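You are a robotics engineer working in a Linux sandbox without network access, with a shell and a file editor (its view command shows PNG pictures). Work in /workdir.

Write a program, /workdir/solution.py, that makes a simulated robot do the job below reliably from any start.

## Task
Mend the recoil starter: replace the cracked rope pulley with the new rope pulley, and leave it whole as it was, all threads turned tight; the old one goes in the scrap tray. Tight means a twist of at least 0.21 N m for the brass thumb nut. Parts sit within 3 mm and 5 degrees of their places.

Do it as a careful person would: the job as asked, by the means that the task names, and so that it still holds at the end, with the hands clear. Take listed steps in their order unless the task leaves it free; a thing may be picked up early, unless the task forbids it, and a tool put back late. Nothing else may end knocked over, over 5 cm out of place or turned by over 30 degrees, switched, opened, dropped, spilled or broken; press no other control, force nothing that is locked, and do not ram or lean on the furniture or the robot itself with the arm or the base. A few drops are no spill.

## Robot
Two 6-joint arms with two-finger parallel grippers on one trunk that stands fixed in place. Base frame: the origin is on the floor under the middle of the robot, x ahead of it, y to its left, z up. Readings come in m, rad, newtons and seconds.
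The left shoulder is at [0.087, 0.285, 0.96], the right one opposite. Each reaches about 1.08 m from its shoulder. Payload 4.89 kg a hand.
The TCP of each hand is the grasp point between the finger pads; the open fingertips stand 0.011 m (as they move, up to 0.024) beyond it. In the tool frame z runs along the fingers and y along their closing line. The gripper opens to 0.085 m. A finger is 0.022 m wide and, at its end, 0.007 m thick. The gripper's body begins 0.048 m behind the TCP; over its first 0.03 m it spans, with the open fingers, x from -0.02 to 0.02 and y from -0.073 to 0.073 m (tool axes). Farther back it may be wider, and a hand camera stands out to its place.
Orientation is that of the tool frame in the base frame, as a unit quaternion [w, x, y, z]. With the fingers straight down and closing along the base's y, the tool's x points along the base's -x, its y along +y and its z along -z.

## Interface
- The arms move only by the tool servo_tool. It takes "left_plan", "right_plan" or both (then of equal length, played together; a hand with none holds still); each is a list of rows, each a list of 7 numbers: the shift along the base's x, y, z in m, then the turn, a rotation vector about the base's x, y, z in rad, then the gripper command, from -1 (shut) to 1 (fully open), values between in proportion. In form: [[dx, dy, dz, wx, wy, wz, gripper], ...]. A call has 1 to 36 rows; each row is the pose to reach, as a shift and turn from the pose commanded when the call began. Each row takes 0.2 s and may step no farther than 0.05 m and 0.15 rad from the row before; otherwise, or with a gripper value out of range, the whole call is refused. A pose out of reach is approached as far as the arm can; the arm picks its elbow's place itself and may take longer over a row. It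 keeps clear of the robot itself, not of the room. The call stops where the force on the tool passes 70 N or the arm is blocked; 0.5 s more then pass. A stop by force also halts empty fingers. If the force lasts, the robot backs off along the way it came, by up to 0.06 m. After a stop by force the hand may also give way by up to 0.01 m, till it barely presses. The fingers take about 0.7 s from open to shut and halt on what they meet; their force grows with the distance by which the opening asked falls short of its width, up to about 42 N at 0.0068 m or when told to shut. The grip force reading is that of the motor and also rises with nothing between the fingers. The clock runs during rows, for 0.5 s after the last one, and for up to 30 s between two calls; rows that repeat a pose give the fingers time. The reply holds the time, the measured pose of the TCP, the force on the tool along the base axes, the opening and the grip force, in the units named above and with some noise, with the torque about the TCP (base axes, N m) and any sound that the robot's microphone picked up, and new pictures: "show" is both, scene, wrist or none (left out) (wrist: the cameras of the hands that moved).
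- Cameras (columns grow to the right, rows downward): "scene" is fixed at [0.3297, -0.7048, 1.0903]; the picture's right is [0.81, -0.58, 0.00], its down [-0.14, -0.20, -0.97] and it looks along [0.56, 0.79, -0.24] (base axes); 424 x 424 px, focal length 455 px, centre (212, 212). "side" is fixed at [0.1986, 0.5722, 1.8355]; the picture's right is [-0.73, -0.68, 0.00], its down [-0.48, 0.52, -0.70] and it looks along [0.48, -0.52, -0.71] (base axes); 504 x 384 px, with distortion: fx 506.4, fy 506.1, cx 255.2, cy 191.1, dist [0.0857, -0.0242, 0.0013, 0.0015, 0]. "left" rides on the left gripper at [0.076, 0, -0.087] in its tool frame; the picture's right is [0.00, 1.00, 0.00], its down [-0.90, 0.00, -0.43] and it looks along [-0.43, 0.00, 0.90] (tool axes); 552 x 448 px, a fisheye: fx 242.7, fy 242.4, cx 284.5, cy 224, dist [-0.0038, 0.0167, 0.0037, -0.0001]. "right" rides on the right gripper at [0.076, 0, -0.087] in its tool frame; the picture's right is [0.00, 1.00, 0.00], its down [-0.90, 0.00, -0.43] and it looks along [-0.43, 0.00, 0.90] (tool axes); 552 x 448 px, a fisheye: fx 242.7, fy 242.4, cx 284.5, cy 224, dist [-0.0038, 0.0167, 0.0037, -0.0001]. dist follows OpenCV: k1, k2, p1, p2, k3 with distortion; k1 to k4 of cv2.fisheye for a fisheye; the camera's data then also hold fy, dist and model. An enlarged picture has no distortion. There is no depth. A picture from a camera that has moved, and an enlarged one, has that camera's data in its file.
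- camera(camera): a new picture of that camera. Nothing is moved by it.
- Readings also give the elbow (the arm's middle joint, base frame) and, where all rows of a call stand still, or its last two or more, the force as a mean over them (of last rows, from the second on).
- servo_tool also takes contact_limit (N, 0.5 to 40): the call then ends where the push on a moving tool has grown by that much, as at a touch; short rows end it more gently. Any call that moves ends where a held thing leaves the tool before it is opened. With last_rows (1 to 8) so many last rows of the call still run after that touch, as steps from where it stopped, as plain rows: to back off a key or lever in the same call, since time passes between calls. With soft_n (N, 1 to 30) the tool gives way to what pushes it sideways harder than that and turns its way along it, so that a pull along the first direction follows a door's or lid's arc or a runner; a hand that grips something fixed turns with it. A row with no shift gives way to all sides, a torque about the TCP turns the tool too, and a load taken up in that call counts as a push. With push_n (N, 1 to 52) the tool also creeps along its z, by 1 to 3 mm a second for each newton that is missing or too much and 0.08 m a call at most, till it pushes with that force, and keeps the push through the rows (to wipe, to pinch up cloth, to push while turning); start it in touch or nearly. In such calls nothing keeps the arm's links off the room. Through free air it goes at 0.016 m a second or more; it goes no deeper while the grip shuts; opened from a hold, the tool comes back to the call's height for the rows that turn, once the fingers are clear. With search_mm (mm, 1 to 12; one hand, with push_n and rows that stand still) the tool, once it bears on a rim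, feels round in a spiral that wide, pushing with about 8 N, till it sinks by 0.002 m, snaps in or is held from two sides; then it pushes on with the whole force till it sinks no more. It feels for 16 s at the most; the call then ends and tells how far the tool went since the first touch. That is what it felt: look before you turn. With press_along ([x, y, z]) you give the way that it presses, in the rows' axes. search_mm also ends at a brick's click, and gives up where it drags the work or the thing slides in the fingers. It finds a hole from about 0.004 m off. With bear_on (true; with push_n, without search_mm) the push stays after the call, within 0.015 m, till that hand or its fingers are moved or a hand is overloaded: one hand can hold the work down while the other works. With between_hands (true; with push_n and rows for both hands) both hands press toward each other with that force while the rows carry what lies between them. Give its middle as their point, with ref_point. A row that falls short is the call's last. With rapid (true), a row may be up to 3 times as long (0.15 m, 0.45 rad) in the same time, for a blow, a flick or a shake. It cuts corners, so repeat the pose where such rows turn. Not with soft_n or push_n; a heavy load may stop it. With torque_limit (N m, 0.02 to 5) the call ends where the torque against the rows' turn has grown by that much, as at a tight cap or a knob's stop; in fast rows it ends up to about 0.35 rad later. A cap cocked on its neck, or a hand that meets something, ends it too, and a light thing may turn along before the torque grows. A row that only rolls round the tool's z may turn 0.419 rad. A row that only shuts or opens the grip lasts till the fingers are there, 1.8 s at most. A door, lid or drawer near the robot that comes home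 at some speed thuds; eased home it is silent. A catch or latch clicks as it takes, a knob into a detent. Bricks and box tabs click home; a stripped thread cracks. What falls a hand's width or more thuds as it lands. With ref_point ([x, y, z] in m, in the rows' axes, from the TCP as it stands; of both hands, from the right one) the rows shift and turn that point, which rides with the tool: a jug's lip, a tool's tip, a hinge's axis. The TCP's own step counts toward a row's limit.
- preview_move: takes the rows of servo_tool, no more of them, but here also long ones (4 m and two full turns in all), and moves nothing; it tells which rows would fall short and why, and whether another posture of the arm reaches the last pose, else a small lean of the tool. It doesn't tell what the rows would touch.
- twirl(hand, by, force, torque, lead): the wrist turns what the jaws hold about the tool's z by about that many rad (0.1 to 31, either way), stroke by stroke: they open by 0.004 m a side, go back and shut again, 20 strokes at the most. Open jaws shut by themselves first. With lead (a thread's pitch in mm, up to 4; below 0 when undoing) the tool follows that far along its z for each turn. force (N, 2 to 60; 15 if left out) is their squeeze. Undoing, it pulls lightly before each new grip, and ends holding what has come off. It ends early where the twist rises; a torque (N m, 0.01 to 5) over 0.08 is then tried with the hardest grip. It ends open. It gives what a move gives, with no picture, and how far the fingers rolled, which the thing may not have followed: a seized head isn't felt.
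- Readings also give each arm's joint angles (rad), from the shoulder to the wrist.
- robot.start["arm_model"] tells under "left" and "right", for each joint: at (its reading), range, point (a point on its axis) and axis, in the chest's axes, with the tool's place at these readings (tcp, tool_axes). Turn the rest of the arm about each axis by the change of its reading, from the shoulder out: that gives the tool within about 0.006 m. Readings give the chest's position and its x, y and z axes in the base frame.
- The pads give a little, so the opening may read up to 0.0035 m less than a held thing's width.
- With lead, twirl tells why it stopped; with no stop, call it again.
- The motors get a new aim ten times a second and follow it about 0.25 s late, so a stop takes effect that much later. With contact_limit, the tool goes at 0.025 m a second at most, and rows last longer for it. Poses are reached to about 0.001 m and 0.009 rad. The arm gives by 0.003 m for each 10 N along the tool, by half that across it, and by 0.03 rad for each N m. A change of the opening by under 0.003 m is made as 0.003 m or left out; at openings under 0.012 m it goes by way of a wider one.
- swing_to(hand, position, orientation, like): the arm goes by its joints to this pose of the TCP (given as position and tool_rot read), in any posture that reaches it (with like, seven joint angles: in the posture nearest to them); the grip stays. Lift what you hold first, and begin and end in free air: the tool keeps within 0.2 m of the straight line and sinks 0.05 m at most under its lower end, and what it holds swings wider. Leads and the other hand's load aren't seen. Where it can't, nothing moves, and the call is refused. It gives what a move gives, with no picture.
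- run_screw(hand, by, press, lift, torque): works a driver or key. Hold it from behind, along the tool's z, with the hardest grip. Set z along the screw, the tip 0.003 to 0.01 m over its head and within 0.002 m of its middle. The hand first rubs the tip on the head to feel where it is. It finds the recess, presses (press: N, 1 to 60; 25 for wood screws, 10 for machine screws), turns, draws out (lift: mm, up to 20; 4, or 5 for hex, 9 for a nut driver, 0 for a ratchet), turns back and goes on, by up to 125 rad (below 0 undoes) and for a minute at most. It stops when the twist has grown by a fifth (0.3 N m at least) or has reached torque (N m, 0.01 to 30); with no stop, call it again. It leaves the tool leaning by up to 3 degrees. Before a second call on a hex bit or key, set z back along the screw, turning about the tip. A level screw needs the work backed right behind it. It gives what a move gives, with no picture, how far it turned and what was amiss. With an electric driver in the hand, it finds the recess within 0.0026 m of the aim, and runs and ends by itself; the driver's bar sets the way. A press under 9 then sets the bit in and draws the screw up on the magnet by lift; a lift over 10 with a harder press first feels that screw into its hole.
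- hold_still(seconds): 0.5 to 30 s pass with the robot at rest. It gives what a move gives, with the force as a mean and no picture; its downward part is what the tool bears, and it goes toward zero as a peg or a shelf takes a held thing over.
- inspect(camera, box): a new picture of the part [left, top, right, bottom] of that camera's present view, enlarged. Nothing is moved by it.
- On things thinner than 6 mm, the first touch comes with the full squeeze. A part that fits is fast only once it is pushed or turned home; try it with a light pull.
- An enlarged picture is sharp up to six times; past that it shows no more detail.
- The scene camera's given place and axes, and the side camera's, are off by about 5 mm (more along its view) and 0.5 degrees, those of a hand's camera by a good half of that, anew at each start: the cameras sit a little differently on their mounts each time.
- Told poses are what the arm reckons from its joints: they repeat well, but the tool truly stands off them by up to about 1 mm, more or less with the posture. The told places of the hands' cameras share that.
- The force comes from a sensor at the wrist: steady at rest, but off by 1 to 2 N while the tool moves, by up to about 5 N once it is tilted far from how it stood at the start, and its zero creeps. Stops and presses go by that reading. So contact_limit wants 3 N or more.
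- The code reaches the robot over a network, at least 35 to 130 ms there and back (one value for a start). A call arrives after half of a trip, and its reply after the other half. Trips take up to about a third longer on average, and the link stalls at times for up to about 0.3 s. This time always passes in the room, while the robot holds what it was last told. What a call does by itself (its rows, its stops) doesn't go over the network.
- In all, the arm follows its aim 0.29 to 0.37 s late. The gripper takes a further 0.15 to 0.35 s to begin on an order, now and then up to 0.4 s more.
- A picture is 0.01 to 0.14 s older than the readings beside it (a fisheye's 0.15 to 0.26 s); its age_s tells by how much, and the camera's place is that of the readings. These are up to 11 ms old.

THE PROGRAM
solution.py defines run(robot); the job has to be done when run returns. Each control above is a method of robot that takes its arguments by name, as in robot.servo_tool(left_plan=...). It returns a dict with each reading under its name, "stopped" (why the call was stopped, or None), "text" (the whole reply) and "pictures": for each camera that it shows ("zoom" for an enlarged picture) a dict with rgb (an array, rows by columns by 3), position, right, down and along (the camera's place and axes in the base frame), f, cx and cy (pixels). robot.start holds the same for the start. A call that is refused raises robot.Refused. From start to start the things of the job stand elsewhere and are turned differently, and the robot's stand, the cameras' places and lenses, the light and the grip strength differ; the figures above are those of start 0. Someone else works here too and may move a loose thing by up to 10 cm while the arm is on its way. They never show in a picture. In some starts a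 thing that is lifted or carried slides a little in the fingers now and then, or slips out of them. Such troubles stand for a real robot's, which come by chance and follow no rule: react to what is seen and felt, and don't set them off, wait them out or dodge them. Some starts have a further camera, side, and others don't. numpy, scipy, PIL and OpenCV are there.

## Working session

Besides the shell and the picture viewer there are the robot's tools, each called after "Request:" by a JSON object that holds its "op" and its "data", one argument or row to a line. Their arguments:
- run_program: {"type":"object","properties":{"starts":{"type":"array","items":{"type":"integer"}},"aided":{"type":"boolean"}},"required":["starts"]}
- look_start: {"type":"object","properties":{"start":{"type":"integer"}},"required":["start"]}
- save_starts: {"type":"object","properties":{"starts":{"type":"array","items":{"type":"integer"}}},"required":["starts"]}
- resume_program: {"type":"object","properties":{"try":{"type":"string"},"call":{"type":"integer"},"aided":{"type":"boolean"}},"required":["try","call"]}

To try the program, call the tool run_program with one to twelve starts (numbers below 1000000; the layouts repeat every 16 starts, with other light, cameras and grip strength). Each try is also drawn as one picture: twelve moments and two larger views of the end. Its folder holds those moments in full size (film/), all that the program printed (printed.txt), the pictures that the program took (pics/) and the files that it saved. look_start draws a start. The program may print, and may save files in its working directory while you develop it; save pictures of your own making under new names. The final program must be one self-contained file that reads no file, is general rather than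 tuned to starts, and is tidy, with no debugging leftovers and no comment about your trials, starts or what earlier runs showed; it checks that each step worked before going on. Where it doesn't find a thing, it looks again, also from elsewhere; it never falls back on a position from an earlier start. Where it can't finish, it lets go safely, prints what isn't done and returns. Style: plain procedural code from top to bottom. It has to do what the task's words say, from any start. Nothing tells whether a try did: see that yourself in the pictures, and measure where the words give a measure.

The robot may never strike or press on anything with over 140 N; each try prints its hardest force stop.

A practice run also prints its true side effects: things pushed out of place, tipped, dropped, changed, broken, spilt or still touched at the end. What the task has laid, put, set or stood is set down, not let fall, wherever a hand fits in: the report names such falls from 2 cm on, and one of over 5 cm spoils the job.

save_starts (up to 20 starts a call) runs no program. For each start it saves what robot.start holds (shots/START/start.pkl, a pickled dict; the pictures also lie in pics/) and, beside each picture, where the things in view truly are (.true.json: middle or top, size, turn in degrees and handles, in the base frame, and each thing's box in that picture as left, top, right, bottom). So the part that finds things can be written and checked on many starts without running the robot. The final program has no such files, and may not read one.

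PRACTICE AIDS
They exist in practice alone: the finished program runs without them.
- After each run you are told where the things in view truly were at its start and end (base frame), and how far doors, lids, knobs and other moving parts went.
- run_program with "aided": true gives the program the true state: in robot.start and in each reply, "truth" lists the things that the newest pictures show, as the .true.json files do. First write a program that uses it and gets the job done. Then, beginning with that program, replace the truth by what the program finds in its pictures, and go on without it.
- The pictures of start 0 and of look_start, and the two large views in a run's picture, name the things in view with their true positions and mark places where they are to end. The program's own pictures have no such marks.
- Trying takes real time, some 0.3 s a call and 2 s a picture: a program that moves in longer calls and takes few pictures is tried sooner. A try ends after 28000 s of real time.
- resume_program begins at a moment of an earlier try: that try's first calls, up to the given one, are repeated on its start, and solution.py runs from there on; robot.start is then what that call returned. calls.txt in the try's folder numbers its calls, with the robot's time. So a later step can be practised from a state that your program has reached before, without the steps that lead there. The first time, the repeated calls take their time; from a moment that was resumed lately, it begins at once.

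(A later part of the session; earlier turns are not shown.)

```bash
cd /workdir; cat dev/p1.py
```

```text
"""Replace the cracked rope pulley of a recoil starter.

The left hand strips the starter (thumb nut, friction plate, two pawls), lays the cracked
pulley in the scrap tray, fits the new pulley and builds the starter up again. A pulley that
one hand cannot carry all the way changes hands on a bare spot of the bench. Things are found
by fitting their edges in the pictures of the hand cameras. Poses are 4 x 4 matrices in the
base frame; a thing's own frame has its origin in the middle of its foot and z up.
"""
from types import SimpleNamespace

import cv2
import numpy as np
from numpy.linalg import inv, norm
from scipy.ndimage import map_coordinates
from scipy.optimize import least_squares
from scipy.spatial.transform import Rotation

MM = 0.001
DEG = np.pi / 180


class Trouble(Exception):
    """A step did not go as it should."""


# ---------------------------------------------------------------- poses

def frame(position=(0, 0, 0), turn=(0, 0, 0)):
    pose = np.eye(4)
    pose[:3, :3] = Rotation.from_rotvec(turn).as_matrix()
    pose[:3, 3] = position
    return pose


def upright(position, yaw=0.0):
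    return frame(position, (0, 0, yaw))


def raised(pose, height):
    return frame((0, 0, height)) @ pose


def apply(pose, points):
    return points @ pose[:3, :3].T + pose[:3, 3]


def turn_of(pose):
    return Rotation.from_matrix(pose[:3, :3]).as_rotvec()


def yaw_of(pose):
    return np.arctan2(-pose[0, 1], pose[1, 1])


def tilt_of(pose):
    return np.arccos(np.clip(pose[2, 2], -1, 1))


def levelled(pose):
    return upright(pose[:3, 3], yaw_of(pose))


def apart(a, b):
    """Level distance between two poses."""
    return norm(a[:2, 3] - b[:2, 3])


def wrap(angle, period=2 * np.pi):
    return (angle + period / 2) % period - period / 2


# ---------------------------------------------------------------- shapes (drawn in mm)
# An edge point holds its place (x, y, z), its tangent (x, y, z) and the level direction (x, y)
# from which alone it shows, as the foot of a wall does; that is zero if it shows from all
# sides. Outlines run anticlockwise.

def level_edges(xy, z, tangent, foot):
    zero = np.zeros(len(xy))
    return np.column_stack([xy * MM, zero + z * MM, tangent, zero, foot * tangent[:, ::-1] * (1, -1)])


def ring(radius, z, centre=(0, 0), foot=0):
    angle = np.linspace(0, 2 * np.pi, int(12 * np.sqrt(radius)), endpoint=False)
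    out = np.column_stack([np.cos(angle), np.sin(angle)])
    return level_edges(centre + radius * out, z, out[:, ::-1] * (-1, 1), foot)


def outline(corners, z, spacing, foot=0):
    sides = []
    for start, end in zip(np.array(corners), np.roll(corners, -1, axis=0)):
        length = norm(end - start)
        count = max(1, int(length / spacing))
        shares = (np.arange(count)[:, None] + 1) / (count + 1)
        tangents = np.tile((end - start) / length, (count, 1))
        sides.append(level_edges(start + shares * (end - start), z, tangents, foot))
    return np.vstack(sides)


def rectangle(x, y):
    return [(x, y), (-x, y), (-x, -y), (x, -y)]


def on_side(rims, flanks, pose):
    """The edges of a thing that lies at this pose with its top toward -y: its rims, and the
    flanks (x, y, bottom, top) that stand out at its ends."""
    rims = np.vstack(rims)
    tangents = rims[:, 3:6] @ pose[:3, :3].T
    underside = np.cross(tangents, pose[:3, 2])[:, 2] < 0
    facing = np.where(rims[:, 6:].any(axis=1), 1, -1) * underside
    points = np.vstack([np.linspace((x, y, bottom), (x, y, top), 12) for x, y, bottom, top in flanks])
    return [np.column_stack([apply(pose, rims[:, :3]), tangents, 0 * facing, facing]),
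            np.column_stack([apply(pose, points * MM), np.tile((0, 1, 0, 0, 0), (len(points), 1))])]


def make_shape(edges, face, tint, period=0.0, solids=(), relief=(), grips=(), tips=0, slack=np.inf,
               tipping=(), axle=0, lead=0):
    """face: points of even colour, whose tint lies within the given least and most.
    period: the turn after which it looks the same (0 if round).
    solids: cylinders (radius, bottom, top) on its axis, which hide what lies behind them.
    relief: blocks (height, outer, inner, x, y, half x, half y) to keep clear of. Each covers what
        lies between inner and outer from a rectangle, and is mirrored in both axes.
    grips: ways to take it (turn of the tool, width, opening on the way, squeeze, most shift along
        the pads), the usual one first. Each is also kept with the tool turned about.
    tips: the height of the fingertips in a grip.
    slack: how far one picture may misjudge its level.
    tipping: for a thing that lies, the leans of the tool to take it and to set it down.
    axle: for a cylinder that lies along y, the height of its axis.
    lead: added to its score against a plainer shape, whose edges it shows as well."""
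    edges = np.vstack(edges)
    radius, height = norm(edges[:, :2], axis=1).max(), edges[:, 2].max()
    relief = [np.pad(block, (0, 7 - len(block))) * MM for block in relief or [(height / MM, radius / MM)]]
    grips = [SimpleNamespace(turn=(turn + about) * DEG, width=width * MM, opening=opening * MM,
                             squeeze=squeeze * MM, shift=shift * MM,
                             usual=shift == 0 and width == grips[0][1])
             for shift in sorted(range(-16, 17, 4), key=abs)
             for turn, width, opening, squeeze, most_shift in grips if abs(shift) <= most_shift
             for about in (0, 180)]
    return SimpleNamespace(
        edges=edges, face=face[:, :3], tint=np.array(tint), period=period, radius=radius, height=height,
        solids=np.reshape(solids, (-1, 3)) * MM, relief=relief, grips=grips, tips=tips * MM,
        slack=slack * MM, tipping=[lean * DEG for lean in tipping], axle=axle * MM, lead=lead)


def round_grips(width, opening):
    return [(turn, width, opening, 8, 8) for turn in (0, 90, 45, -45)]


# Tints are hue in degrees and saturation.
WHITE = (-180, 0), (180, 0.22)
GREY = (-180, 0), (180, 0.33)
BEIGE = (26, 0.2), (64, 0.55)
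RED = (-14, 0.3), (14, 1)
ORANGE = (13, 0.3), (34, 1)
BRASS = (27, 0.45), (56, 1)

WINDOW = np.array([(30, -5.95), (43.6, -8.65), (43.6, 8.65), (30, 5.95)])
PIN_OFFSET = 19
NEW_PULLEY, OLD_PULLEY = (make_shape(
    [ring(58, 15), outline(WINDOW, 15, 1.5), outline(-WINDOW, 15, 1.5), ring(29, 15, foot=1),
     ring(28.9, 30.5), ring(7.2, 30.7), ring(1.7, 40, (0, PIN_OFFSET)), ring(1.7, 40, (0, -PIN_OFFSET))],
    ring(50, 15), tint, np.pi, solids=[(58, 0, 14), (29, 15, 30)],
    relief=[(15, 58), (31, 29), (40, 2, 0, 0, PIN_OFFSET)], grips=round_grips(57, 80), tips=19, slack=0.6)
    for tint in (WHITE, BEIGE))

PAWL_BORE = -10.5
PAWL_GRIPS = [(90, 32.6, 44, 3.5, 8), (0, 10, 20, 8, 16)]  # end to end it is held by its point, so gently
PAWL_RELIEF = [(11, 5.8, 0, 0, 0, 10.5)]
PAWL_OUTLINE = np.array([(9.5, -3.95), (16.3, -0.5), (9.5, 3.95)] + [
    (PAWL_BORE + 5.8 * np.cos(a), 5.8 * np.sin(a)) for a in np.linspace(43, 317, 21) * DEG])
PAWL, PAWL_UPSIDE_DOWN = (make_shape(
    [outline(corners, 10.7, 1), outline(corners, 0.2, 2, foot=1), ring(3.45, 10.7, (PAWL_BORE, 0))],
    outline(rectangle(5, 2), 10.7, 1), ORANGE, 2 * np.pi,
    relief=PAWL_RELIEF, grips=PAWL_GRIPS, tips=2.5, slack=1.1, tipping=tipping)
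    for corners, tipping in ((PAWL_OUTLINE, ()), (PAWL_OUTLINE[::-1] * (1, -1), (0, 66))))
PAWL_ON_SIDE = make_shape(
    on_side([outline(PAWL_OUTLINE, 10.8, 1), outline(PAWL_OUTLINE, 0.2, 1, foot=1)],
            [(16.3, 0, 0.5, 10.5), (-16.3, 0, 0.5, 10.5), (-6.3, 3.95, 0.5, 10.5)],
            frame((0, 5.5 * MM, 4.8 * MM), (0, 5.3 * DEG, 0)) @ frame(turn=(np.pi / 2, 0, 0))),
    outline(rectangle(5, 2), 8.8, 1), ORANGE, 2 * np.pi,
    relief=PAWL_RELIEF, grips=PAWL_GRIPS, tips=1, slack=1.1, tipping=(0, 66))

PLATE = make_shape(
    [ring(26.55, 3), ring(11.9, 3, foot=1), ring(11.6, 14), ring(4.9, 14)], ring(20, 3), GREY,
    solids=[(12, 3, 13)], relief=[(3, 27), (14, 11.5)], grips=round_grips(24, 42), tips=4.5, slack=0.9)
PLATE_UPSIDE_DOWN = make_shape(
    [ring(26.55, 14), ring(26.8, 11, foot=1), ring(4.9, 14)], ring(16, 14), GREY,
    grips=round_grips(53.5, 70), tips=2.5, slack=0.9, tipping=(31, 75))

NUT = make_shape(
    [ring(13.5, 15), ring(13.9, 3, foot=1), ring(4.7, 15)], ring(9, 15), BRASS,
    solids=[(14, 0, 14)], grips=round_grips(27.5, 44), tips=2.5, slack=1.1)
NUT_UPSIDE_DOWN = make_shape(
    [ring(13.5, 12), ring(13.9, 0, foot=1), ring(10.9, 12, foot=1), ring(10.7, 15), ring(4.7, 15)],
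    ring(7.5, 15), BRASS, solids=[(11, 12, 14.5)], grips=round_grips(27.5, 44), tips=2.5, slack=1.1,
    tipping=(18, 66), lead=0.15)
NUT_ON_SIDE = make_shape(
    on_side([ring(13.5, 15), ring(13.7, 3, foot=1), ring(10.8, 0, foot=1)],
            [(13.9, 0, 4, 14), (-13.9, 0, 4, 14)], frame((0, 9 * MM, 13.9 * MM), (np.pi / 2, 0, 0))),
    outline(rectangle(6, 3), 26.5, 1), BRASS, 2 * np.pi,
    grips=[(90, 27.5, 44, 8, 8), (0, 15, 28, 8, 12)], tips=8, slack=1.5, tipping=(0, 66), axle=13.9)

HOUSING = make_shape(
    [outline(rectangle(78, 85), 9, 6), ring(68, 36), ring(64.9, 36)], ring(66.5, 36), RED, np.pi,
    solids=[(68, 9, 33)],
    relief=[(9, 0, 0, 0, 0, 78, 85), (36, 68, 65), (63, 7), (86, 4), (18, 11, 0, 54, 60), (30, 6, 0, 69)])
TRAY = make_shape(
    [outline(rectangle(79.6, 74.3), 26, 6)], outline(rectangle(72, 67), 10, 10), GREY, np.pi,
    relief=[(4, 0, 0, 0, 0, 79, 74), (26, 3, 0, 77, 0, 0, 72), (26, 3, 0, 0, 72, 77)])

# Seats in the housing's frame; the pawls' in the pulley's.
PULLEY_SEAT = frame((0, 0, 20 * MM))
PLATE_SEAT = frame((0, 0, 63 * MM))
NUT_SEAT = frame((0, 0, 77 * MM))
PAWL_SEATS = [upright((0, 0, 0), side) @ upright((0, -PIN_OFFSET * MM, 31 * MM), 28 * DEG)
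              @ frame((-PAWL_BORE * MM, 0, 0)) for side in (np.pi, 0)]
STUD_TOP = 86 * MM
DISC_TOP = 15 * MM
BOARD_THICKNESS = 6 * MM
TRAY_FLOOR = 4 * MM

STARTER = make_shape(
    [HOUSING.edges] + [shape.edges + np.pad(seat[:3, 3], (0, 5)) for shape, seat in
                       ((OLD_PULLEY, PULLEY_SEAT), (PLATE, PLATE_SEAT), (NUT, NUT_SEAT))],
    HOUSING.face, RED, np.pi, [(68, 9, 33), (29, 35, 50), (27, 63, 65), (12, 66, 77), (14, 77, 91)], slack=3)


# ---------------------------------------------------------------- seeing

FREE = np.array([5 * MM] * 3 + [5 * DEG] * 3)
FLAT = FREE * [1, 1, 0, 0, 0, 1]
LEAST_SCORE = 0.45
SURE_SCORE = 0.55
NEAR = 0.025           # a thing that is sought farther off than this must also have its colour


def finger_reach(width):
    """How far the fingertips stand beyond the TCP at this opening."""
    return np.sqrt(0.0575 ** 2 - (width / 2 - 0.0055) ** 2) - 0.033


def project(lens, camera, points):
    local = (points - camera[:3, 3]) @ camera[:3, :3]
    if lens.get("model") == "fisheye":
        radius = np.hypot(local[..., 0], local[..., 1]) + 1e-9
        angle = np.arctan2(radius, local[..., 2])
        scale = angle * np.polyval([*lens["dist"][::-1], 1], angle ** 2) / radius
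    else:
        scale = 1 / np.maximum(local[..., 2], 1e-3)
    focal = [lens["f"], lens.get("fy", lens["f"])]
    return local[..., :2] * scale[..., None] * focal + [lens["cx"], lens["cy"]]


def sample(image, pixels):
    grid = (pixels.reshape(len(pixels), -1, 2) - 0.5).astype(np.float32)
    values = cv2.remap(image, grid, None, cv2.INTER_LINEAR, borderMode=cv2.BORDER_REPLICATE)
    return values.reshape(*pixels.shape[:-1], -1)


def colours(view, points):
    return sample(view.image, project(view.lens, view.camera, points))


def tinted(shape, rgb):
    """Which of these colours could be the shape's."""
    tint = cv2.cvtColor(rgb.reshape(len(rgb), -1, 3) + 2, cv2.COLOR_RGB2HSV).reshape(rgb.shape)[..., :2]
    tint[..., 0] = wrap(tint[..., 0], 360)
    return ((tint >= shape.tint[0]) & (tint <= shape.tint[1])).all(axis=-1)


def edge_field(image):
    """Per pixel a complex number: size 0 to 1 for the edge's strength, angle twice its direction."""
    image = cv2.GaussianBlur(np.log(image + 20), (0, 0), 0.8)
    along = (cv2.Sobel(image, -1, 0, 1) - 1j * cv2.Sobel(image, -1, 1, 0)) / 8
    return (along ** 2).sum(-1) / ((abs(along) ** 2).sum(-1) + 0.0006)


def camera_pose(picture):
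    pose = np.eye(4)
    pose[:3] = np.column_stack([picture[key] for key in ("right", "down", "along", "position")])
    return pose


def make_view(hand, picture):
    """The camera's place is tied to the TCP's, so that what it measures fits the fingers."""
    camera = camera_pose(picture)
    camera[:3, 3] += hand.pose[:3, 3] - (camera @ inv(hand.mount))[:3, 3]
    image = cv2.GaussianBlur(np.ascontiguousarray(picture["rgb"], np.float32), (0, 0), 0.9)
    return SimpleNamespace(lens=picture, camera=camera @ hand.correction, image=image,
                           field=edge_field(image), tool=hand.pose, width=hand.width,
                           held=hand.held and (hand.held.shape, hand.pose @ hand.hold))


def behind_solids(shape, pose, points, eye):
    points, eye = apply(inv(pose), points), apply(inv(pose), eye)
    slope = (eye - points)[:, :2] / np.maximum(eye[2] - points[:, 2:], 1e-3)
    nearest = -(points[:, :2] * slope).sum(1) / ((slope ** 2).sum(1) + 1e-9)
    hidden = np.zeros(len(points), bool)
    for radius, bottom, top in shape.solids:
        rise = np.clip(nearest, np.maximum(bottom - points[:, 2], 0), top - points[:, 2])
        passing = norm(points[:, :2] + rise[:, None] * slope, axis=1)
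        hidden |= (points[:, 2] < top) & (passing < radius - 0.5 * MM)
    return hidden


def in_sight(view, points):
    """Which points lie in the picture and not behind the gripper."""
    pixels = project(view.lens, view.camera, points)
    seen = ((pixels > 5) & (pixels < np.array(view.image.shape[1::-1]) - 5)).all(-1)
    local, eye = apply(inv(view.tool), points), apply(inv(view.tool), view.camera[:3, 3])
    for x in (0.011, 0, -0.011):
        share = (x - eye[0]) / np.minimum(local[..., 0] - eye[0], -1e-6)
        y, z = (eye[k] + share * (local[..., k] - eye[k]) for k in (1, 2))
        finger = (abs(y) > view.width / 2) & (abs(y) < view.width / 2 + 0.008 + 0.6 * (0.02 - z))
        seen &= ~((share < 1) & (z < finger_reach(view.width) + MM) & (finger | (z < -0.03)))
    return seen


def unhidden(view, shape, pose, points):
    """Which of the shape's points are in sight, past the shape itself and a held thing."""
    points, eye = apply(pose, points), view.camera[:3, 3]
    seen = in_sight(view, points) & ~behind_solids(shape, pose, points, eye)
    if view.held and view.held[0] is not shape:
        seen &= ~behind_solids(*view.held, points, eye)
    return seen


def rolled(shape, direction):
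    """The roll of a lying cylinder that turns its upper side toward this direction."""
    axle = frame((0, 0, shape.axle))
    return axle @ frame(turn=(0, np.arctan2(direction[0], direction[2]), 0)) @ inv(axle)


def visible_edges(view, shape, pose):
    edges, eye = shape.edges, apply(inv(pose), view.camera[:3, 3])
    if shape.axle:
        roll = rolled(shape, eye - (0, 0, shape.axle))
        edges = np.column_stack([apply(roll, edges[:, :3]), edges[:, 3:6] @ roll[:3, :3].T, edges[:, 6:]])
    facing = (((eye[:2] - edges[:, :2]) * edges[:, 6:]).sum(axis=1) > 0.02) | ~edges[:, 6:].any(axis=1)
    return edges[facing & unhidden(view, shape, pose, edges[:, :3])]


def draw_edges(view, edges, pose):
    """Where these edge points fall in the picture, and their directions there."""
    points = apply(pose, edges[:, :3])
    pixels = project(view.lens, view.camera, points)
    along = project(view.lens, view.camera, points + 1e-4 * edges[:, 3:6] @ pose[:3, :3].T) - pixels
    return pixels, along / norm(along, axis=1, keepdims=True)


def has_colour(view, shape, pose):
    face = shape.face[unhidden(view, shape, pose, shape.face)]
    return len(face) > 0 and tinted(shape, colours(view, apply(pose, face))).mean() > 0.6


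def score(view, shape, pose):
    """How well the picture shows the shape at this pose: about 0 for not at all, 1 at most.
    A shape seen edge-on does not count, as any straight line would match it."""
    edges, eye = visible_edges(view, shape, pose), apply(inv(pose), view.camera[:3, 3])
    if len(edges) < len(shape.edges) / 5 or eye[2] < 0.3 * norm(eye):
        return 0.0
    pixels, along = draw_edges(view, edges, pose)
    field = view.field[pixels[:, 1].astype(int), pixels[:, 0].astype(int)]
    return float((field * (along[:, 0] - 1j * along[:, 1]) ** 2).real.mean())


def match(view, shape, pose, reach):
    """Pair the shape's edge points with the picture's edges up to reach pixels beside them."""
    edges = visible_edges(view, shape, pose)
    if len(edges) == 0:
        return None
    pixels, along = draw_edges(view, edges, pose)
    across = along[:, ::-1] * [-1, 1]
    steps = np.arange(-reach - 1.5, reach + 1.6, 0.5)
    lines = pixels[:, None] + steps[:, None] * across[:, None]
    profile = sum(sample(view.image, lines + k * along[:, None]) for k in (-2, 0, 2)) / 3
    slope = norm(profile[:, 2:] - profile[:, :-2], axis=2) / (profile.mean((1, 2))[:, None] + 20)
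    before, middle, after, steps = slope[:, :-2], slope[:, 1:-1], slope[:, 2:], steps[2:-2]
    peaks = middle * ((middle > before) & (middle >= after))
    best = np.arange(len(edges)), (np.sqrt(peaks) * np.exp(-(steps / reach) ** 2)).argmax(1)
    bend = np.minimum(before[best] - 2 * middle[best] + after[best], -1e-9)
    offset = steps[best[1]] + np.clip(0.25 * (before[best] - after[best]) / bend, -0.5, 0.5)
    weight = (peaks[best] > 0.015) * np.sqrt(peaks[best] / (peaks[best] + 0.1))
    return view, edges[:, :3], pixels + offset[:, None] * across, across, weight


def solve(pairings, pose, leeway, tolerance, camera_leeway=np.zeros(6)):
    """The pose, and the correction of the camera, that bring paired edges together."""
    def unpack(x):
        shift, correction = x[:6] * leeway, x[6:] * camera_leeway
        return pose @ frame(shift[:3], shift[3:]), frame(correction[:3], correction[3:])

    def misfit(x):
        placed, correction = unpack(x)
        terms = [x]
        for view, points, pixels, across, weight in pairings:
            drawn = project(view.lens, view.camera @ correction, apply(placed, points))
            off = ((drawn - pixels) * across).sum(1) / tolerance
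            terms.append(weight * tolerance * np.sign(off) * np.sqrt(np.log1p(off ** 2)))
        return np.concatenate(terms)

    return unpack(least_squares(misfit, np.zeros(12), max_nfev=15).x)


def fit(view, shape, pose, leeway, reaches):
    for reach in reaches:
        pairing = match(view, shape, pose, reach)
        if pairing:
            pose, _ = solve([pairing], pose, leeway, reach / 4)
    return pose


def scan(view, shape, guess, spread, count):
    """The likeliest poses in the plane of the guess, up to spread from it."""
    step = min(shape.radius / 22, 2.5 * MM)
    axis = np.arange(-spread - shape.radius - 2 * step, spread + shape.radius + 2 * step, step)
    x, y = np.meshgrid(axis, axis)

    def plane(z):
        return apply(guess, np.dstack([x, y, np.full_like(x, z)]))

    def cells_at(points, spin=1):
        offsets = np.round((points[:, 0] + 1j * points[:, 1]) * spin / step)
        return (offsets.imag * len(axis) + offsets.real).astype(int)

    cells = np.flatnonzero(np.maximum(abs(x), abs(y)) <= spread)
    if spread > NEAR:
        colour = tinted(shape, colours(view, plane(shape.face[0, 2]))).astype(np.uint8)
        colour = cv2.dilate(colour, np.ones((3, 3))).ravel()
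        cells = cells[sum(colour[cells + offset] for offset in cells_at(shape.face)) > 0.6 * len(shape.face)]
    edges = shape.edges[~shape.edges[:, 6:].any(axis=1)][::2]
    levels = np.round(edges[:, 2] / (2 * step)) * 2 * step
    fields = {z: (edge_field(colours(view, plane(z))) * in_sight(view, plane(z))).astype(np.complex64).ravel()
              for z in np.unique(levels)}
    best, best_yaw = np.full(len(cells), -np.inf), np.zeros(len(cells))
    for yaw in np.arange(0, shape.period + 1e-6, 2 * step / shape.radius):
        spin = np.exp(1j * yaw)
        expected = ((edges[:, 3] + 1j * edges[:, 4]) * spin).conj().astype(np.complex64) ** 2
        total = sum((fields[z].take(cells + offset) * direction).real
                    for z, offset, direction in zip(levels, cells_at(edges, spin), expected))
        best_yaw[total > best] = yaw
        best = np.maximum(best, total)
    poses, places = [], np.column_stack([x.take(cells), y.take(cells)])
    while len(poses) < count and np.isfinite(best).any():
        k = best.argmax()
        poses.append(guess @ upright((*places[k], 0), best_yaw[k]))
        best[norm(places - places[k], axis=1) < 7 * step] = -np.inf
    return poses


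def locate(view, shape, guess, spread):
    """The shape's pose in the picture, or None.

    It keeps the guess's level and tilt unless the picture speaks against them."""
    def rate(pose):
        doubt = 0.0 if has_colour(view, shape, pose) else 0.1 if spread <= NEAR else 1.0
        return score(view, shape, pose) - doubt

    def level_fit(pose, level):
        shift = inv(guess) @ pose
        return fit(view, shape, guess @ upright((*shift[:2, 3], level), yaw_of(shift)), FLAT, (6, 3, 2))

    starts = scan(view, shape, guess, spread, 1 if spread < shape.radius else 4)
    if shape.period > np.pi:
        starts += [pose @ upright((0, 0, 0), np.pi) for pose in starts[:1]]
    starts = [fit(view, shape, pose, FLAT, (10,)) for pose in [guess] + starts]
    free = max((fit(view, shape, pose, FREE, (10, 6, 4, 2)) for pose in starts), key=rate)
    shift = inv(guess) @ free
    poses = [level_fit(pose, 0) for pose in starts + [free]]
    if abs(shift[2, 3]) > shape.slack:
        poses.append(level_fit(free, shift[2, 3]))
    if tilt_of(shift) > max(2 * DEG, shape.slack / shape.radius):
        poses += [free, fit(view, shape, free, 2 * FREE, (10, 10, 6, 6, 4, 2))]
    pose = max(poses, key=rate)
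    if rate(pose) < LEAST_SCORE:
        return None
    if shape.axle:
        pose = pose @ rolled(shape, pose[2, :3])
    turn = yaw_of(inv(guess) @ pose)
    return pose @ upright((0, 0, 0), (wrap(turn, shape.period) if shape.period else 0) - turn)
```

```bash
cd /workdir; sed -n 1,470p dev/p2.py
```

```text
# ---------------------------------------------------------------- moving

TOUCH = 3.0            # N
WRIST_RANGE = 2.88     # rad to either side; a full stroke is then eleven flats of the nut
UPRIGHT_REACH = 0.905  # from the arm's first axis, with the fingers straight down
HAND_LENGTH = 0.21     # from the wrist to the TCP
MOST_LEAN = 0.55
HOVER = 0.06


def make_hand(robot, name):
    arm = robot.start["arm_model"][name]
    hand = SimpleNamespace(robot=robot, name=name, command=1.0, grip=None, held=None, hold=None,
                           shoulder=np.add(arm["point"][0], robot.start["chest position"])[:2],
                           wrist_sense=np.sign(arm["axis"][-1][2]),
                           correction=np.eye(4), calibrated=False)
    hand.lens = read(hand, robot.start)["pictures"][name]
    hand.mount, hand.aim = inv(hand.pose) @ camera_pose(hand.lens), hand.pose
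    return hand


def read(hand, reply):
    w, x, y, z = reply[hand.name + "_tool_rot"]
    hand.pose = frame(reply[hand.name + "_position"], Rotation.from_quat([x, y, z, w]).as_rotvec())
    hand.width = reply[hand.name + "_grip_width"]
    hand.twist = reply[hand.name + "_ft_torque"][2]
    hand.wrist = reply[hand.name + "_joint angles"][-1] * hand.wrist_sense
    return reply


def look(hand, centre, radius):
    """A picture from the hand's camera, enlarged to show this far round a point."""
    camera = hand.pose @ hand.mount @ hand.correction
    half = hand.lens["f"] * radius / norm(centre - camera[:3, 3])
    if half > 170:
        return make_view(hand, hand.robot.camera(camera=hand.name)["pictures"][hand.name])
    size = np.array(hand.lens["rgb"].shape[1::-1])
    middle = np.clip(project(hand.lens, camera, centre), half, size - half)
    box = [int(v) for v in (*(middle - half), *(middle + half))]
    return make_view(hand, hand.robot.inspect(camera=hand.name, box=box)["pictures"]["zoom"])


def look_at(hand, thing, spread):
    middle = apply(thing.pose, np.array([0, 0, min(thing.shape.height, 0.04) / 2]))
    return look(hand, middle, thing.shape.radius + spread)


def spot_check(hand, thing, spread):
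    """Look for a thing close to where it should be. Returns its pose or None."""
    return locate(look_at(hand, thing, spread), thing.shape, thing.pose, spread)


def step_between(start, goal):
    return np.concatenate([goal[:3, 3] - start[:3, 3], turn_of(goal @ inv(start))])


def stepped(pose, step):
    return frame(pose[:3, 3] + step[:3], turn_of(frame(turn=step[3:]) @ pose))


def servo(hand, rows, **limits):
    """Play the rows and tell whether something stopped them.

    Rows count from the commanded pose, round which the arm lands with some scatter;
    hand.aim is a running estimate of that pose."""
    plan = [[*map(float, row), hand.command] for row in rows]
    reply = read(hand, hand.robot.servo_tool(**{hand.name + "_plan": plan}, **limits))
    if np.any(rows):
        hand.aim = stepped(hand.aim, rows[-1])
        miss = step_between(hand.aim, hand.pose)
        lost = reply["stopped"] or norm(miss[:3]) > 3 * MM or norm(miss[3:]) > 2 * DEG
        hand.aim = hand.pose if lost else stepped(hand.aim, miss / 3)
    thing = hand.held
    if thing:
        thing.pose = hand.pose @ hand.hold
        if hand.width < hand.grip.width - 0.56 * hand.grip.squeeze:
            hand.held, thing.lost = None, True
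            raise Trouble("it slipped out of the fingers")
    return bool(reply["stopped"])


def set_fingers(hand, width):
    hand.command = float(np.clip(width / 0.0425 - 1, -1, 1))
    servo(hand, np.zeros((2, 6)))


def roll(hand, angle, rise=0.0, **limits):
    """Turn the wrist, anticlockwise as seen from above."""
    count = int(abs(angle) / 0.41) + 1
    whole = np.array([0, 0, rise, *(-angle * hand.aim[:3, 2])])
    return servo(hand, [whole * k / count for k in range(1, count + 1)], **limits)


def move(hand, goal, step=0.035, floor=lambda position: 0):
    """Go straight to the goal, but nowhere lower than floor(position)."""
    turn = wrap(hand.wrist + yaw_of(goal) - yaw_of(hand.pose)) - hand.wrist
    if abs(turn) > 1.3:
        roll(hand, turn)
    start, whole = hand.aim[:3, 3], step_between(hand.aim, goal)
    count = min(int(max(norm(whole[:3]) / step, norm(whole[3:]) / 0.14)) + 1, 34)
    rows = [whole * min(k / count, 1) for k in range(1, count + 3)]
    for row in rows:
        row[2] = max(row[2], floor(start + row[:3]) - start[2])
    stopped = servo(hand, rows)
    miss = step_between(hand.pose, goal)
    if stopped or norm(miss[:3]) > 6 * MM or norm(miss[3:]) > 3 * DEG:
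        raise Trouble(f"the {hand.name} hand cannot get there")


def rise(hand, height, **limits):
    """Go straight up, as far as the arm reaches."""
    count = int(height / 0.025) + 1
    return servo(hand, [[0, 0, height * min(k / count, 1), 0, 0, 0] for k in range(1, count + 3)], **limits)


def sink(hand, goal, step, push=TOUCH):
    """Go down to the goal or to a touch, which counts once it is felt twice at the same height.
    Returns the height left over the goal."""
    touch = np.inf
    for _ in range(5):
        whole = step_between(hand.aim, goal)
        count = min(int(max(norm(whole[:3]) / step, norm(whole[3:]) / 0.14)) + 1, 34)
        rows = [whole * min(k / count, 1) for k in range(1, count + 3)]
        if not servo(hand, rows, contact_limit=push) or touch - hand.pose[2, 3] < MM:
            break
        touch = hand.pose[2, 3]
    return hand.pose[2, 3] - goal[2, 3]


def travel(hand, goal):
    """Go to the goal, gaining height first."""
    if apart(hand.pose, goal) > 5 * MM and goal[2, 3] > hand.pose[2, 3] + 3 * MM:
        rise(hand, min(goal[2, 3] - hand.pose[2, 3], 0.08))
    move(hand, goal)


def tool_pose(position, yaw, lean=0.0):
    """Fingers down, leaning toward yaw, with the camera behind them."""
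    return upright(position, yaw) @ frame(turn=(0, np.pi - lean, 0))


def bearing(hand, pose):
    x, y = pose[:2, 3] - hand.shoulder
    return np.arctan2(y, x)


def lean_for(hand, pose):
    """How far the fingers must lean outward to reach that far."""
    return max(norm(pose[:2, 3] - hand.shoulder) - UPRIGHT_REACH, 0) / HAND_LENGTH


def strain(hand, tool, margin=0.0):
    """By how much, in m, this pose of the tool lies beyond the arm's reach or the wrist's turn."""
    wrist = apply(tool, np.array([0, 0, -HAND_LENGTH]))
    overreach = norm(wrist[:2] - hand.shoulder) + margin - UPRIGHT_REACH
    overturn = abs(wrap(yaw_of(tool) - bearing(hand, tool))) - 2.7
    return max(overreach, overturn * HAND_LENGTH, 0)


def withdraw(hand):
    rest = tool_pose((hand.shoulder[0] + 0.45, hand.shoulder[1], 1.05), 0)
    if apart(hand.pose, rest) > 0.02:
        travel(hand, rest)


# ---------------------------------------------------------------- finding

SEARCH_PLACES = (0, 0), (0, 0.15), (0, -0.15), (-0.12, 0), (0.08, 0.1), (0.08, -0.1), (0, 0.3), (0, -0.3)
FARTHEST = 1.06        # x up to which the hands reach
MAP_STEP = 4 * MM


def make_thing(name, shapes, position=(0, 0, 0), seat=None):
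    """shapes: the ways in which it may lie, the upright one first."""
    return SimpleNamespace(name=name, shapes=shapes, shape=shapes[0], pose=frame(position),
                           seat=seat, mounted=seat is not None, lost=False, failed_grips=[])


def overlook(hand, position, radius):
    """A picture from high over a place, or from as near to that as the arm gets."""
    withdraw(hand.other)
    out = position[:2] - (0.08, 0) - hand.shoulder
    over = hand.shoulder + out * min(1, 0.82 / norm(out))
    travel(hand, tool_pose((*over, position[2] + 0.25), 0, 0.2))
    return look(hand, position, radius)


def above(hand, thing):
    lean = min(lean_for(hand, thing.pose), MOST_LEAN)
    return tool_pose(thing.pose[:3, 3] + (0, 0, 0.145), bearing(hand, thing.pose) if lean else 0, lean)


def level_at(job, thing, points, margin=1.5 * MM, slope=10):
    """For each point the level of all but this thing under it or within the margin.
    Farther off, a level falls away by the slope."""
    cells = (points[:, :2] - job.grid[0, 0, :2]) / MAP_STEP
    off_board = map_coordinates(job.off_board, cells.T[::-1], order=1, mode="nearest") > margin
    level = job.starter.pose[2, 3] - BOARD_THICKNESS * off_board
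    for other in job.parts + [job.tray, job.starter]:
        if other is not thing and not other.lost:
            local = abs(apply(inv(levelled(other.pose)), points)[:, :2])
            for height, outer, inner, *box in other.shape.relief:
                distance = norm(np.maximum(abs(local - box[:2]) - box[2:], 0), axis=1)
                gap = np.maximum(distance - outer, inner - distance) - margin
                level = np.maximum(level, other.pose[2, 3] + height - slope * np.maximum(gap, 0))
    return level


def could_rest(job, thing, shape, pose):
    """Whether the thing can lie there, as the drawings on the leaflet cannot."""
    if thing is job.starter:
        return tilt_of(pose) < 10 * DEG
    if thing is job.tray and apart(pose, job.starter.pose) < 0.12:
        return False
    highest = level_at(job, thing, apply(pose, shape.edges[:, :3])).max()
    return tilt_of(pose) < 70 * DEG and job.starter.pose[2, 3] - 0.026 < pose[2, 3] < highest + 0.02


def recognise(job, view, thing, guesses):
    """The ways (score, shape, pose) in which the thing may lie near these guesses (pose, spread),
    the likeliest for each place and the likeliest of those first."""
    for twin in job.pawls:
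        if thing in job.pawls and twin is not thing:
            pixels = project(view.lens, view.camera, apply(twin.pose, twin.shape.edges[:, :3]))
            cv2.fillConvexPoly(view.image, cv2.convexHull(pixels.astype(np.int32)), 0)
    ways = [(shape, locate(view, shape, *guess)) for shape in thing.shapes for guess in guesses]
    ways = [(score(view, shape, pose), shape, pose) for shape, pose in ways
            if pose is not None and could_rest(job, thing, shape, pose)]
    ways.sort(key=lambda way: -way[0] - way[1].lead)
    return [way for k, way in enumerate(ways) if all(apart(way[2], other[2]) > 0.02 for other in ways[:k])]


def search(job, hand, thing, spread):
    """Look widely for a thing, from one place after another, and check it from close by.
    A part may also lie on the starter or lean on it."""
    start = frame((*thing.pose[:2, 3], job.starter.pose[2, 3]))
    for place in SEARCH_PLACES:
        guess = frame((*place, 0)) @ start
        view = overlook(hand, guess[:3, 3], spread + 0.03)
        guess[0, 3] = min(guess[0, 3], FARTHEST - spread)
        guesses = [(guess, spread)]
        if thing.shape is STARTER:
            guesses += [(raised(guess, level), spread) for level in (0.025, -0.025, 0.05, -0.05)]
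        elif thing in job.parts:
            guesses += [(raised(job.starter.pose, level), 0.06) for level in (0.03, 0.055, 0.08)]
            if any(place) and thing.shape.radius > 0.02:
                leaning = frame((0.05, 0, 0.045), (0, 45 * DEG, 0))
                guesses += [(job.starter.pose @ upright((0, 0, 0), side * DEG) @ leaning, 0.06)
                            for side in range(0, 360, 45)]
        for _, thing.shape, thing.pose in recognise(job, view, thing, guesses)[:3]:
            travel(hand, above(hand, thing))
            guesses = [(levelled(thing.pose), 0.03)]
            if tilt_of(thing.pose) > 6 * DEG:
                guesses.append((thing.pose, 0.03))
            ways = recognise(job, look_at(hand, thing, 0.03), thing, guesses)
            if ways and ways[0][0] > SURE_SCORE:
                _, thing.shape, thing.pose = ways[0]
                return
    thing.pose = start
    raise Trouble(f"the {thing.name} is nowhere to be seen")


def find(job, hand, thing, hover):
    """Bring the hand to hover(), which follows the thing's pose, and measure the thing from there."""
    withdraw(hand.other)
    for _ in range(4):
        travel(hand, hover())
        pose = spot_check(hand, thing, 0.02)
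        if pose is None:
            search(job, hand, thing, 0.16)
            continue
        thing.pose = pose
        if apart(hand.pose, hover()) < 0.015:
            return
    raise Trouble(f"the {thing.name} cannot be made out from close by")


def find_from_above(job, hand, thing):
    find(job, hand, thing, lambda: above(hand, thing))


def confirm(hand, thing, spread):
    """Measure a thing again from where the hand is."""
    pose = spot_check(hand, thing, spread)
    if pose is None:
        raise Trouble(f"the {thing.name} is not where it should be")
    thing.pose = pose


def calibrate(job, hand, thing, hover, opening, height):
    """Learn how the camera sits on the hand: from views of a thing at three turns of the wrist,
    and from its level, felt at this height over its foot with the fingers at this opening."""
    find(job, hand, thing, lambda: raised(hover(), 0.01))
    start, pairings = hand.pose, []
    for turn in (1.4, -1.4, 0):
        move(hand, start @ frame(turn=(0, 0, turn)))
        view = look(hand, thing.pose[:3, 3] + (0, 0, height / 2), thing.shape.radius * 0.5 + 0.04)
        pose = locate(view, thing.shape, thing.pose, 0.02)
        if pose is None:
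            raise Trouble(f"lost sight of the {thing.name}")
        pairings.append(match(view, thing.shape, fit(view, thing.shape, pose, FREE, (3, 2)), 2))
    camera_leeway = np.array([3 * MM, 3 * MM, 6 * MM] + [0.3 * DEG] * 3)
    leeway = FREE * [1, 1, 0, 1, 1, 1]
    thing.pose, _ = solve(pairings, thing.pose, leeway, 20, camera_leeway)

    set_fingers(hand, opening)
    tips = np.array([(x, 0, finger_reach(opening)) for x in (-0.011, 0.011)])
    goal = hover()
    goal = raised(goal, thing.pose[2, 3] + height - apply(goal, tips)[:, 2].min())
    move(hand, raised(goal, 0.02))
    if not 2 * MM < sink(hand, raised(goal, -0.018), 1.5 * MM) < 0.034:
        raise Trouble(f"the {thing.name} is not where the fingers feel for it")
    thing.pose[2, 3] = apply(hand.pose, tips)[:, 2].min() - height
    rise(hand, 0.025)
    pose, correction = solve(pairings, thing.pose, leeway, 2, camera_leeway)
    for view in [pairing[0] for pairing in pairings] + [look_at(hand, thing, 0.01)]:
        view.camera = view.camera @ correction
        if score(view, thing.shape, pose) < LEAST_SCORE:
            raise Trouble(f"the views of the {thing.name} disagree")
    thing.pose = levelled(pose)
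    hand.correction, hand.calibrated = hand.correction @ correction, True


def map_bench(job):
    """Note for each point of the bench how far the bare green top reaches round it."""
    x, y = np.meshgrid(np.arange(-0.36, 0.2, MAP_STEP), np.arange(-0.65, 0.45, MAP_STEP))
    job.grid = job.starter.pose[:3, 3] + np.dstack([x, y, np.full_like(x, -BOARD_THICKNESS)])
    bare = np.zeros(x.shape, bool)
    for hand, side in ((job.right, -0.35), (job.left, 0)):
        view = overlook(hand, job.starter.pose[:3, 3] + (-0.03, side, 0), 1.0)
        red, green, blue = cv2.split(cv2.GaussianBlur(colours(view, job.grid), (0, 0), 0.7))
        tint = np.dstack([(green - other) / (green + other + 10) for other in (red, blue)])
        seen = in_sight(view, job.grid) & (green > 25) & (abs(y - side) < 0.38)
        greenness = tint.min(axis=2)
        bench = np.median(tint[seen & (greenness > np.percentile(greenness[seen], 70))], axis=0)
        bare |= seen & (tint > bench - (0.06, 0.035)).all(axis=2)
    bare = np.pad(cv2.medianBlur(bare.astype(np.uint8), 5), 1)
    job.room = cv2.distanceTransform(bare, cv2.DIST_L2, cv2.DIST_MASK_PRECISE)[1:-1, 1:-1] * MAP_STEP


def free_spot(job, thing, hands, near, wanted, reach=UPRIGHT_REACH - 0.02):
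    """A spot for the thing that is bare this far round, near a point and in easy reach of these hands."""
    room = job.room
    for other in job.parts + [job.tray, job.starter] + job.obstacles:
        if other is not thing:
            distance = norm(job.grid[..., :2] - other.pose[:2, 3], axis=2)
            room = np.minimum(room, distance - other.shape.radius)
    for hand in hands:
        room = room * (norm(job.grid[..., :2] - hand.shoulder, axis=2) < reach)
    merit = 30 * np.minimum(room, wanted) - norm(job.grid[..., :2] - near, axis=2)
    best = np.unravel_index(merit.argmax(), merit.shape)
    if room[best] < 0.7 * wanted:
        raise Trouble("there is no free spot on the bench")
    return job.grid[best]


# ---------------------------------------------------------------- handling

MOST_LIFT = 4 * MM     # by which the fingertips may stay over their usual height


def grip_pose(hand, thing, grip, lean, share=0.0):
    """The tool's pose in this grip, following this share of the thing's tilt.
    A thing that lies is held near the fingers' lower edge."""
    shape, outward = thing.shape, bearing(hand, thing.pose)
    if shape.period > np.pi:
        yaw = yaw_of(thing.pose)
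    else:
        yaw = outward if lean else wrap(yaw_of(thing.pose), np.pi) * bool(shape.period)
    shift = 5 * MM if shape.tipping and grip.usual and not lean else grip.shift
    pads = tool_pose((0, 0, shape.tips + 4 * MM + 0.011 * np.sin(lean) - shape.height / 2), outward, lean)
    tool = upright((0, 0, 4 * MM - finger_reach(grip.width)), outward - yaw - grip.turn)
    tilt = turn_of(thing.pose @ inv(levelled(thing.pose)))
    middle = apply(thing.pose, np.array([0, 0, shape.height / 2]))
    return frame(middle, share * tilt) @ pads @ tool @ frame((shift, 0, 0))


def hand_outline(grip):
    """Points on the fingers as they come in and close, on the gripper and on its camera."""
    tip, side = finger_reach(grip.width), grip.opening / 2
    fingers = [(0.011, y, tip) for y in np.linspace(grip.width / 2, side + 0.007, 4)]
    body = [(0.011, side + 0.016, tip - 0.02), (0.02, 0.073, -0.048), (0.04, 0.04, -0.09)]
    points = [(k * x, y, z) for x, y, z in fingers + body for k in (-1, 0, 1)] + [(0.1, 0.02, -0.075)]
    return np.array([(x, k * y, z - back) for x, y, z in points for k in (-1, 1) for back in (0, 0.025)])


def plan_grip(job, hand, thing, least_lean):
    """Choose a grip that has room, is in reach and has not failed. Returns the tool's pose in it."""
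    shape, options = thing.shape, []
    lean = max(lean_for(hand, thing.pose), least_lean)
    if lean > MOST_LEAN:
        raise Trouble(f"it is too far for the {hand.name} hand")
    for rank, grip in enumerate(shape.grips):
        for share in (1, 0.5, 0) if tilt_of(thing.pose) > 6 * DEG else (0,):
            pose = grip_pose(hand, thing, grip, max([lean] + shape.tipping[:rank == 0]), share)
            points = apply(pose, hand_outline(grip))
            lift = max((level_at(job, thing, points) + MM - points[:, 2]).max(), 0)
            beyond = strain(hand, pose @ frame((0, 0, -HOVER)), 0.03 * share - 8 * MM) > 0
            askew = abs(pose[:3, 1] @ thing.pose[:3, 2])
            failures = sum((other is grip) + (other.width == grip.width) for other in thing.failed_grips)
            cost = (2 * max(lift - 2 * MM, 0) / MM + 20 * askew + 4 * failures + 100 * beyond
                    + rank / len(shape.grips) - share)
            options.append((cost, grip, raised(pose, min(lift, MOST_LIFT))))
    _, hand.grip, pose = min(options, key=lambda option: option[0])
    return pose


def feel_down(hand, goal, beyond):
    """Bring the open fingers down to the goal, and beyond it where a thing lies so low that they
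    must touch down. Returns the pose at which they can close, which makes them longer."""
    short = sink(hand, goal, 5 * MM)
    if beyond and short < 1.5 * MM:
        goal = goal @ frame((0, 0, beyond))
        short = sink(hand, goal, 2 * MM)
    if short < 1.5 * MM:
        return goal
    growth = finger_reach(hand.grip.width) - finger_reach(hand.grip.opening)
    return goal @ frame((0, 0, 0.7 * MM - growth - short))


def reach_for(job, hand, thing, least_lean=0.0):
    """Bring the open fingers round a thing, trying one grip after another till they find room,
    and see that it is still between them."""
    def plan():
        return plan_grip(job, hand, thing, least_lean)

    if thing.lost:
        search(job, hand, thing, 0.16)
    for _ in range(4):
        find(job, hand, thing, lambda: plan() @ frame((0, 0, -HOVER)))
        goal = plan()
        set_fingers(hand, hand.grip.opening)
        move(hand, goal @ frame((0, 0, -0.045)))
        landing = feel_down(hand, goal, 8 * MM if thing.shape is PAWL_ON_SIDE else 0)
        if landing[2, 3] < goal[2, 3] + 5 * MM:
            break
        thing.failed_grips.append(hand.grip)
        move(hand, goal @ frame((0, 0, -HOVER)))
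    else:
        raise Trouble("the fingers find no room round it")
    pose = spot_check(hand, thing, 8 * MM)
    if pose is None or abs(landing[:3, 1] @ (pose - thing.pose)[:3, 3]) > (hand.width - hand.grip.width) / 2:
        raise Trouble("it is no longer between the fingers")
    goal, thing.pose = levelled(pose) @ inv(levelled(thing.pose)) @ landing, pose
    move(hand, raised(goal, landing[2, 3] - goal[2, 3]))


def close_on(hand, thing, squeeze):
    set_fingers(hand, hand.grip.width - squeeze)
    if abs(hand.width - hand.grip.width) > 0.38 * hand.grip.squeeze:
        thing.failed_grips.append(hand.grip)
        set_fingers(hand, hand.grip.opening)
        raise Trouble("the fingers did not close on it properly")
    hand.held, hand.hold, thing.lost = thing, inv(hand.pose) @ thing.pose, False


def check_hold(hand):
    """Measure how the held thing sits in the fingers, where it may have slid down."""
    thing, ways = hand.held, []
    view = look_at(hand, thing, 8 * MM)
    for slide in (0, 5 * MM, 10 * MM):
        pose = locate(view, thing.shape, raised(thing.pose, -slide), 8 * MM)
        if pose is not None:
            ways.append((score(view, thing.shape, pose), pose))
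            if ways[-1][0] > SURE_SCORE:
                break
    if not ways:
        raise Trouble("it cannot be made out in the fingers")
```

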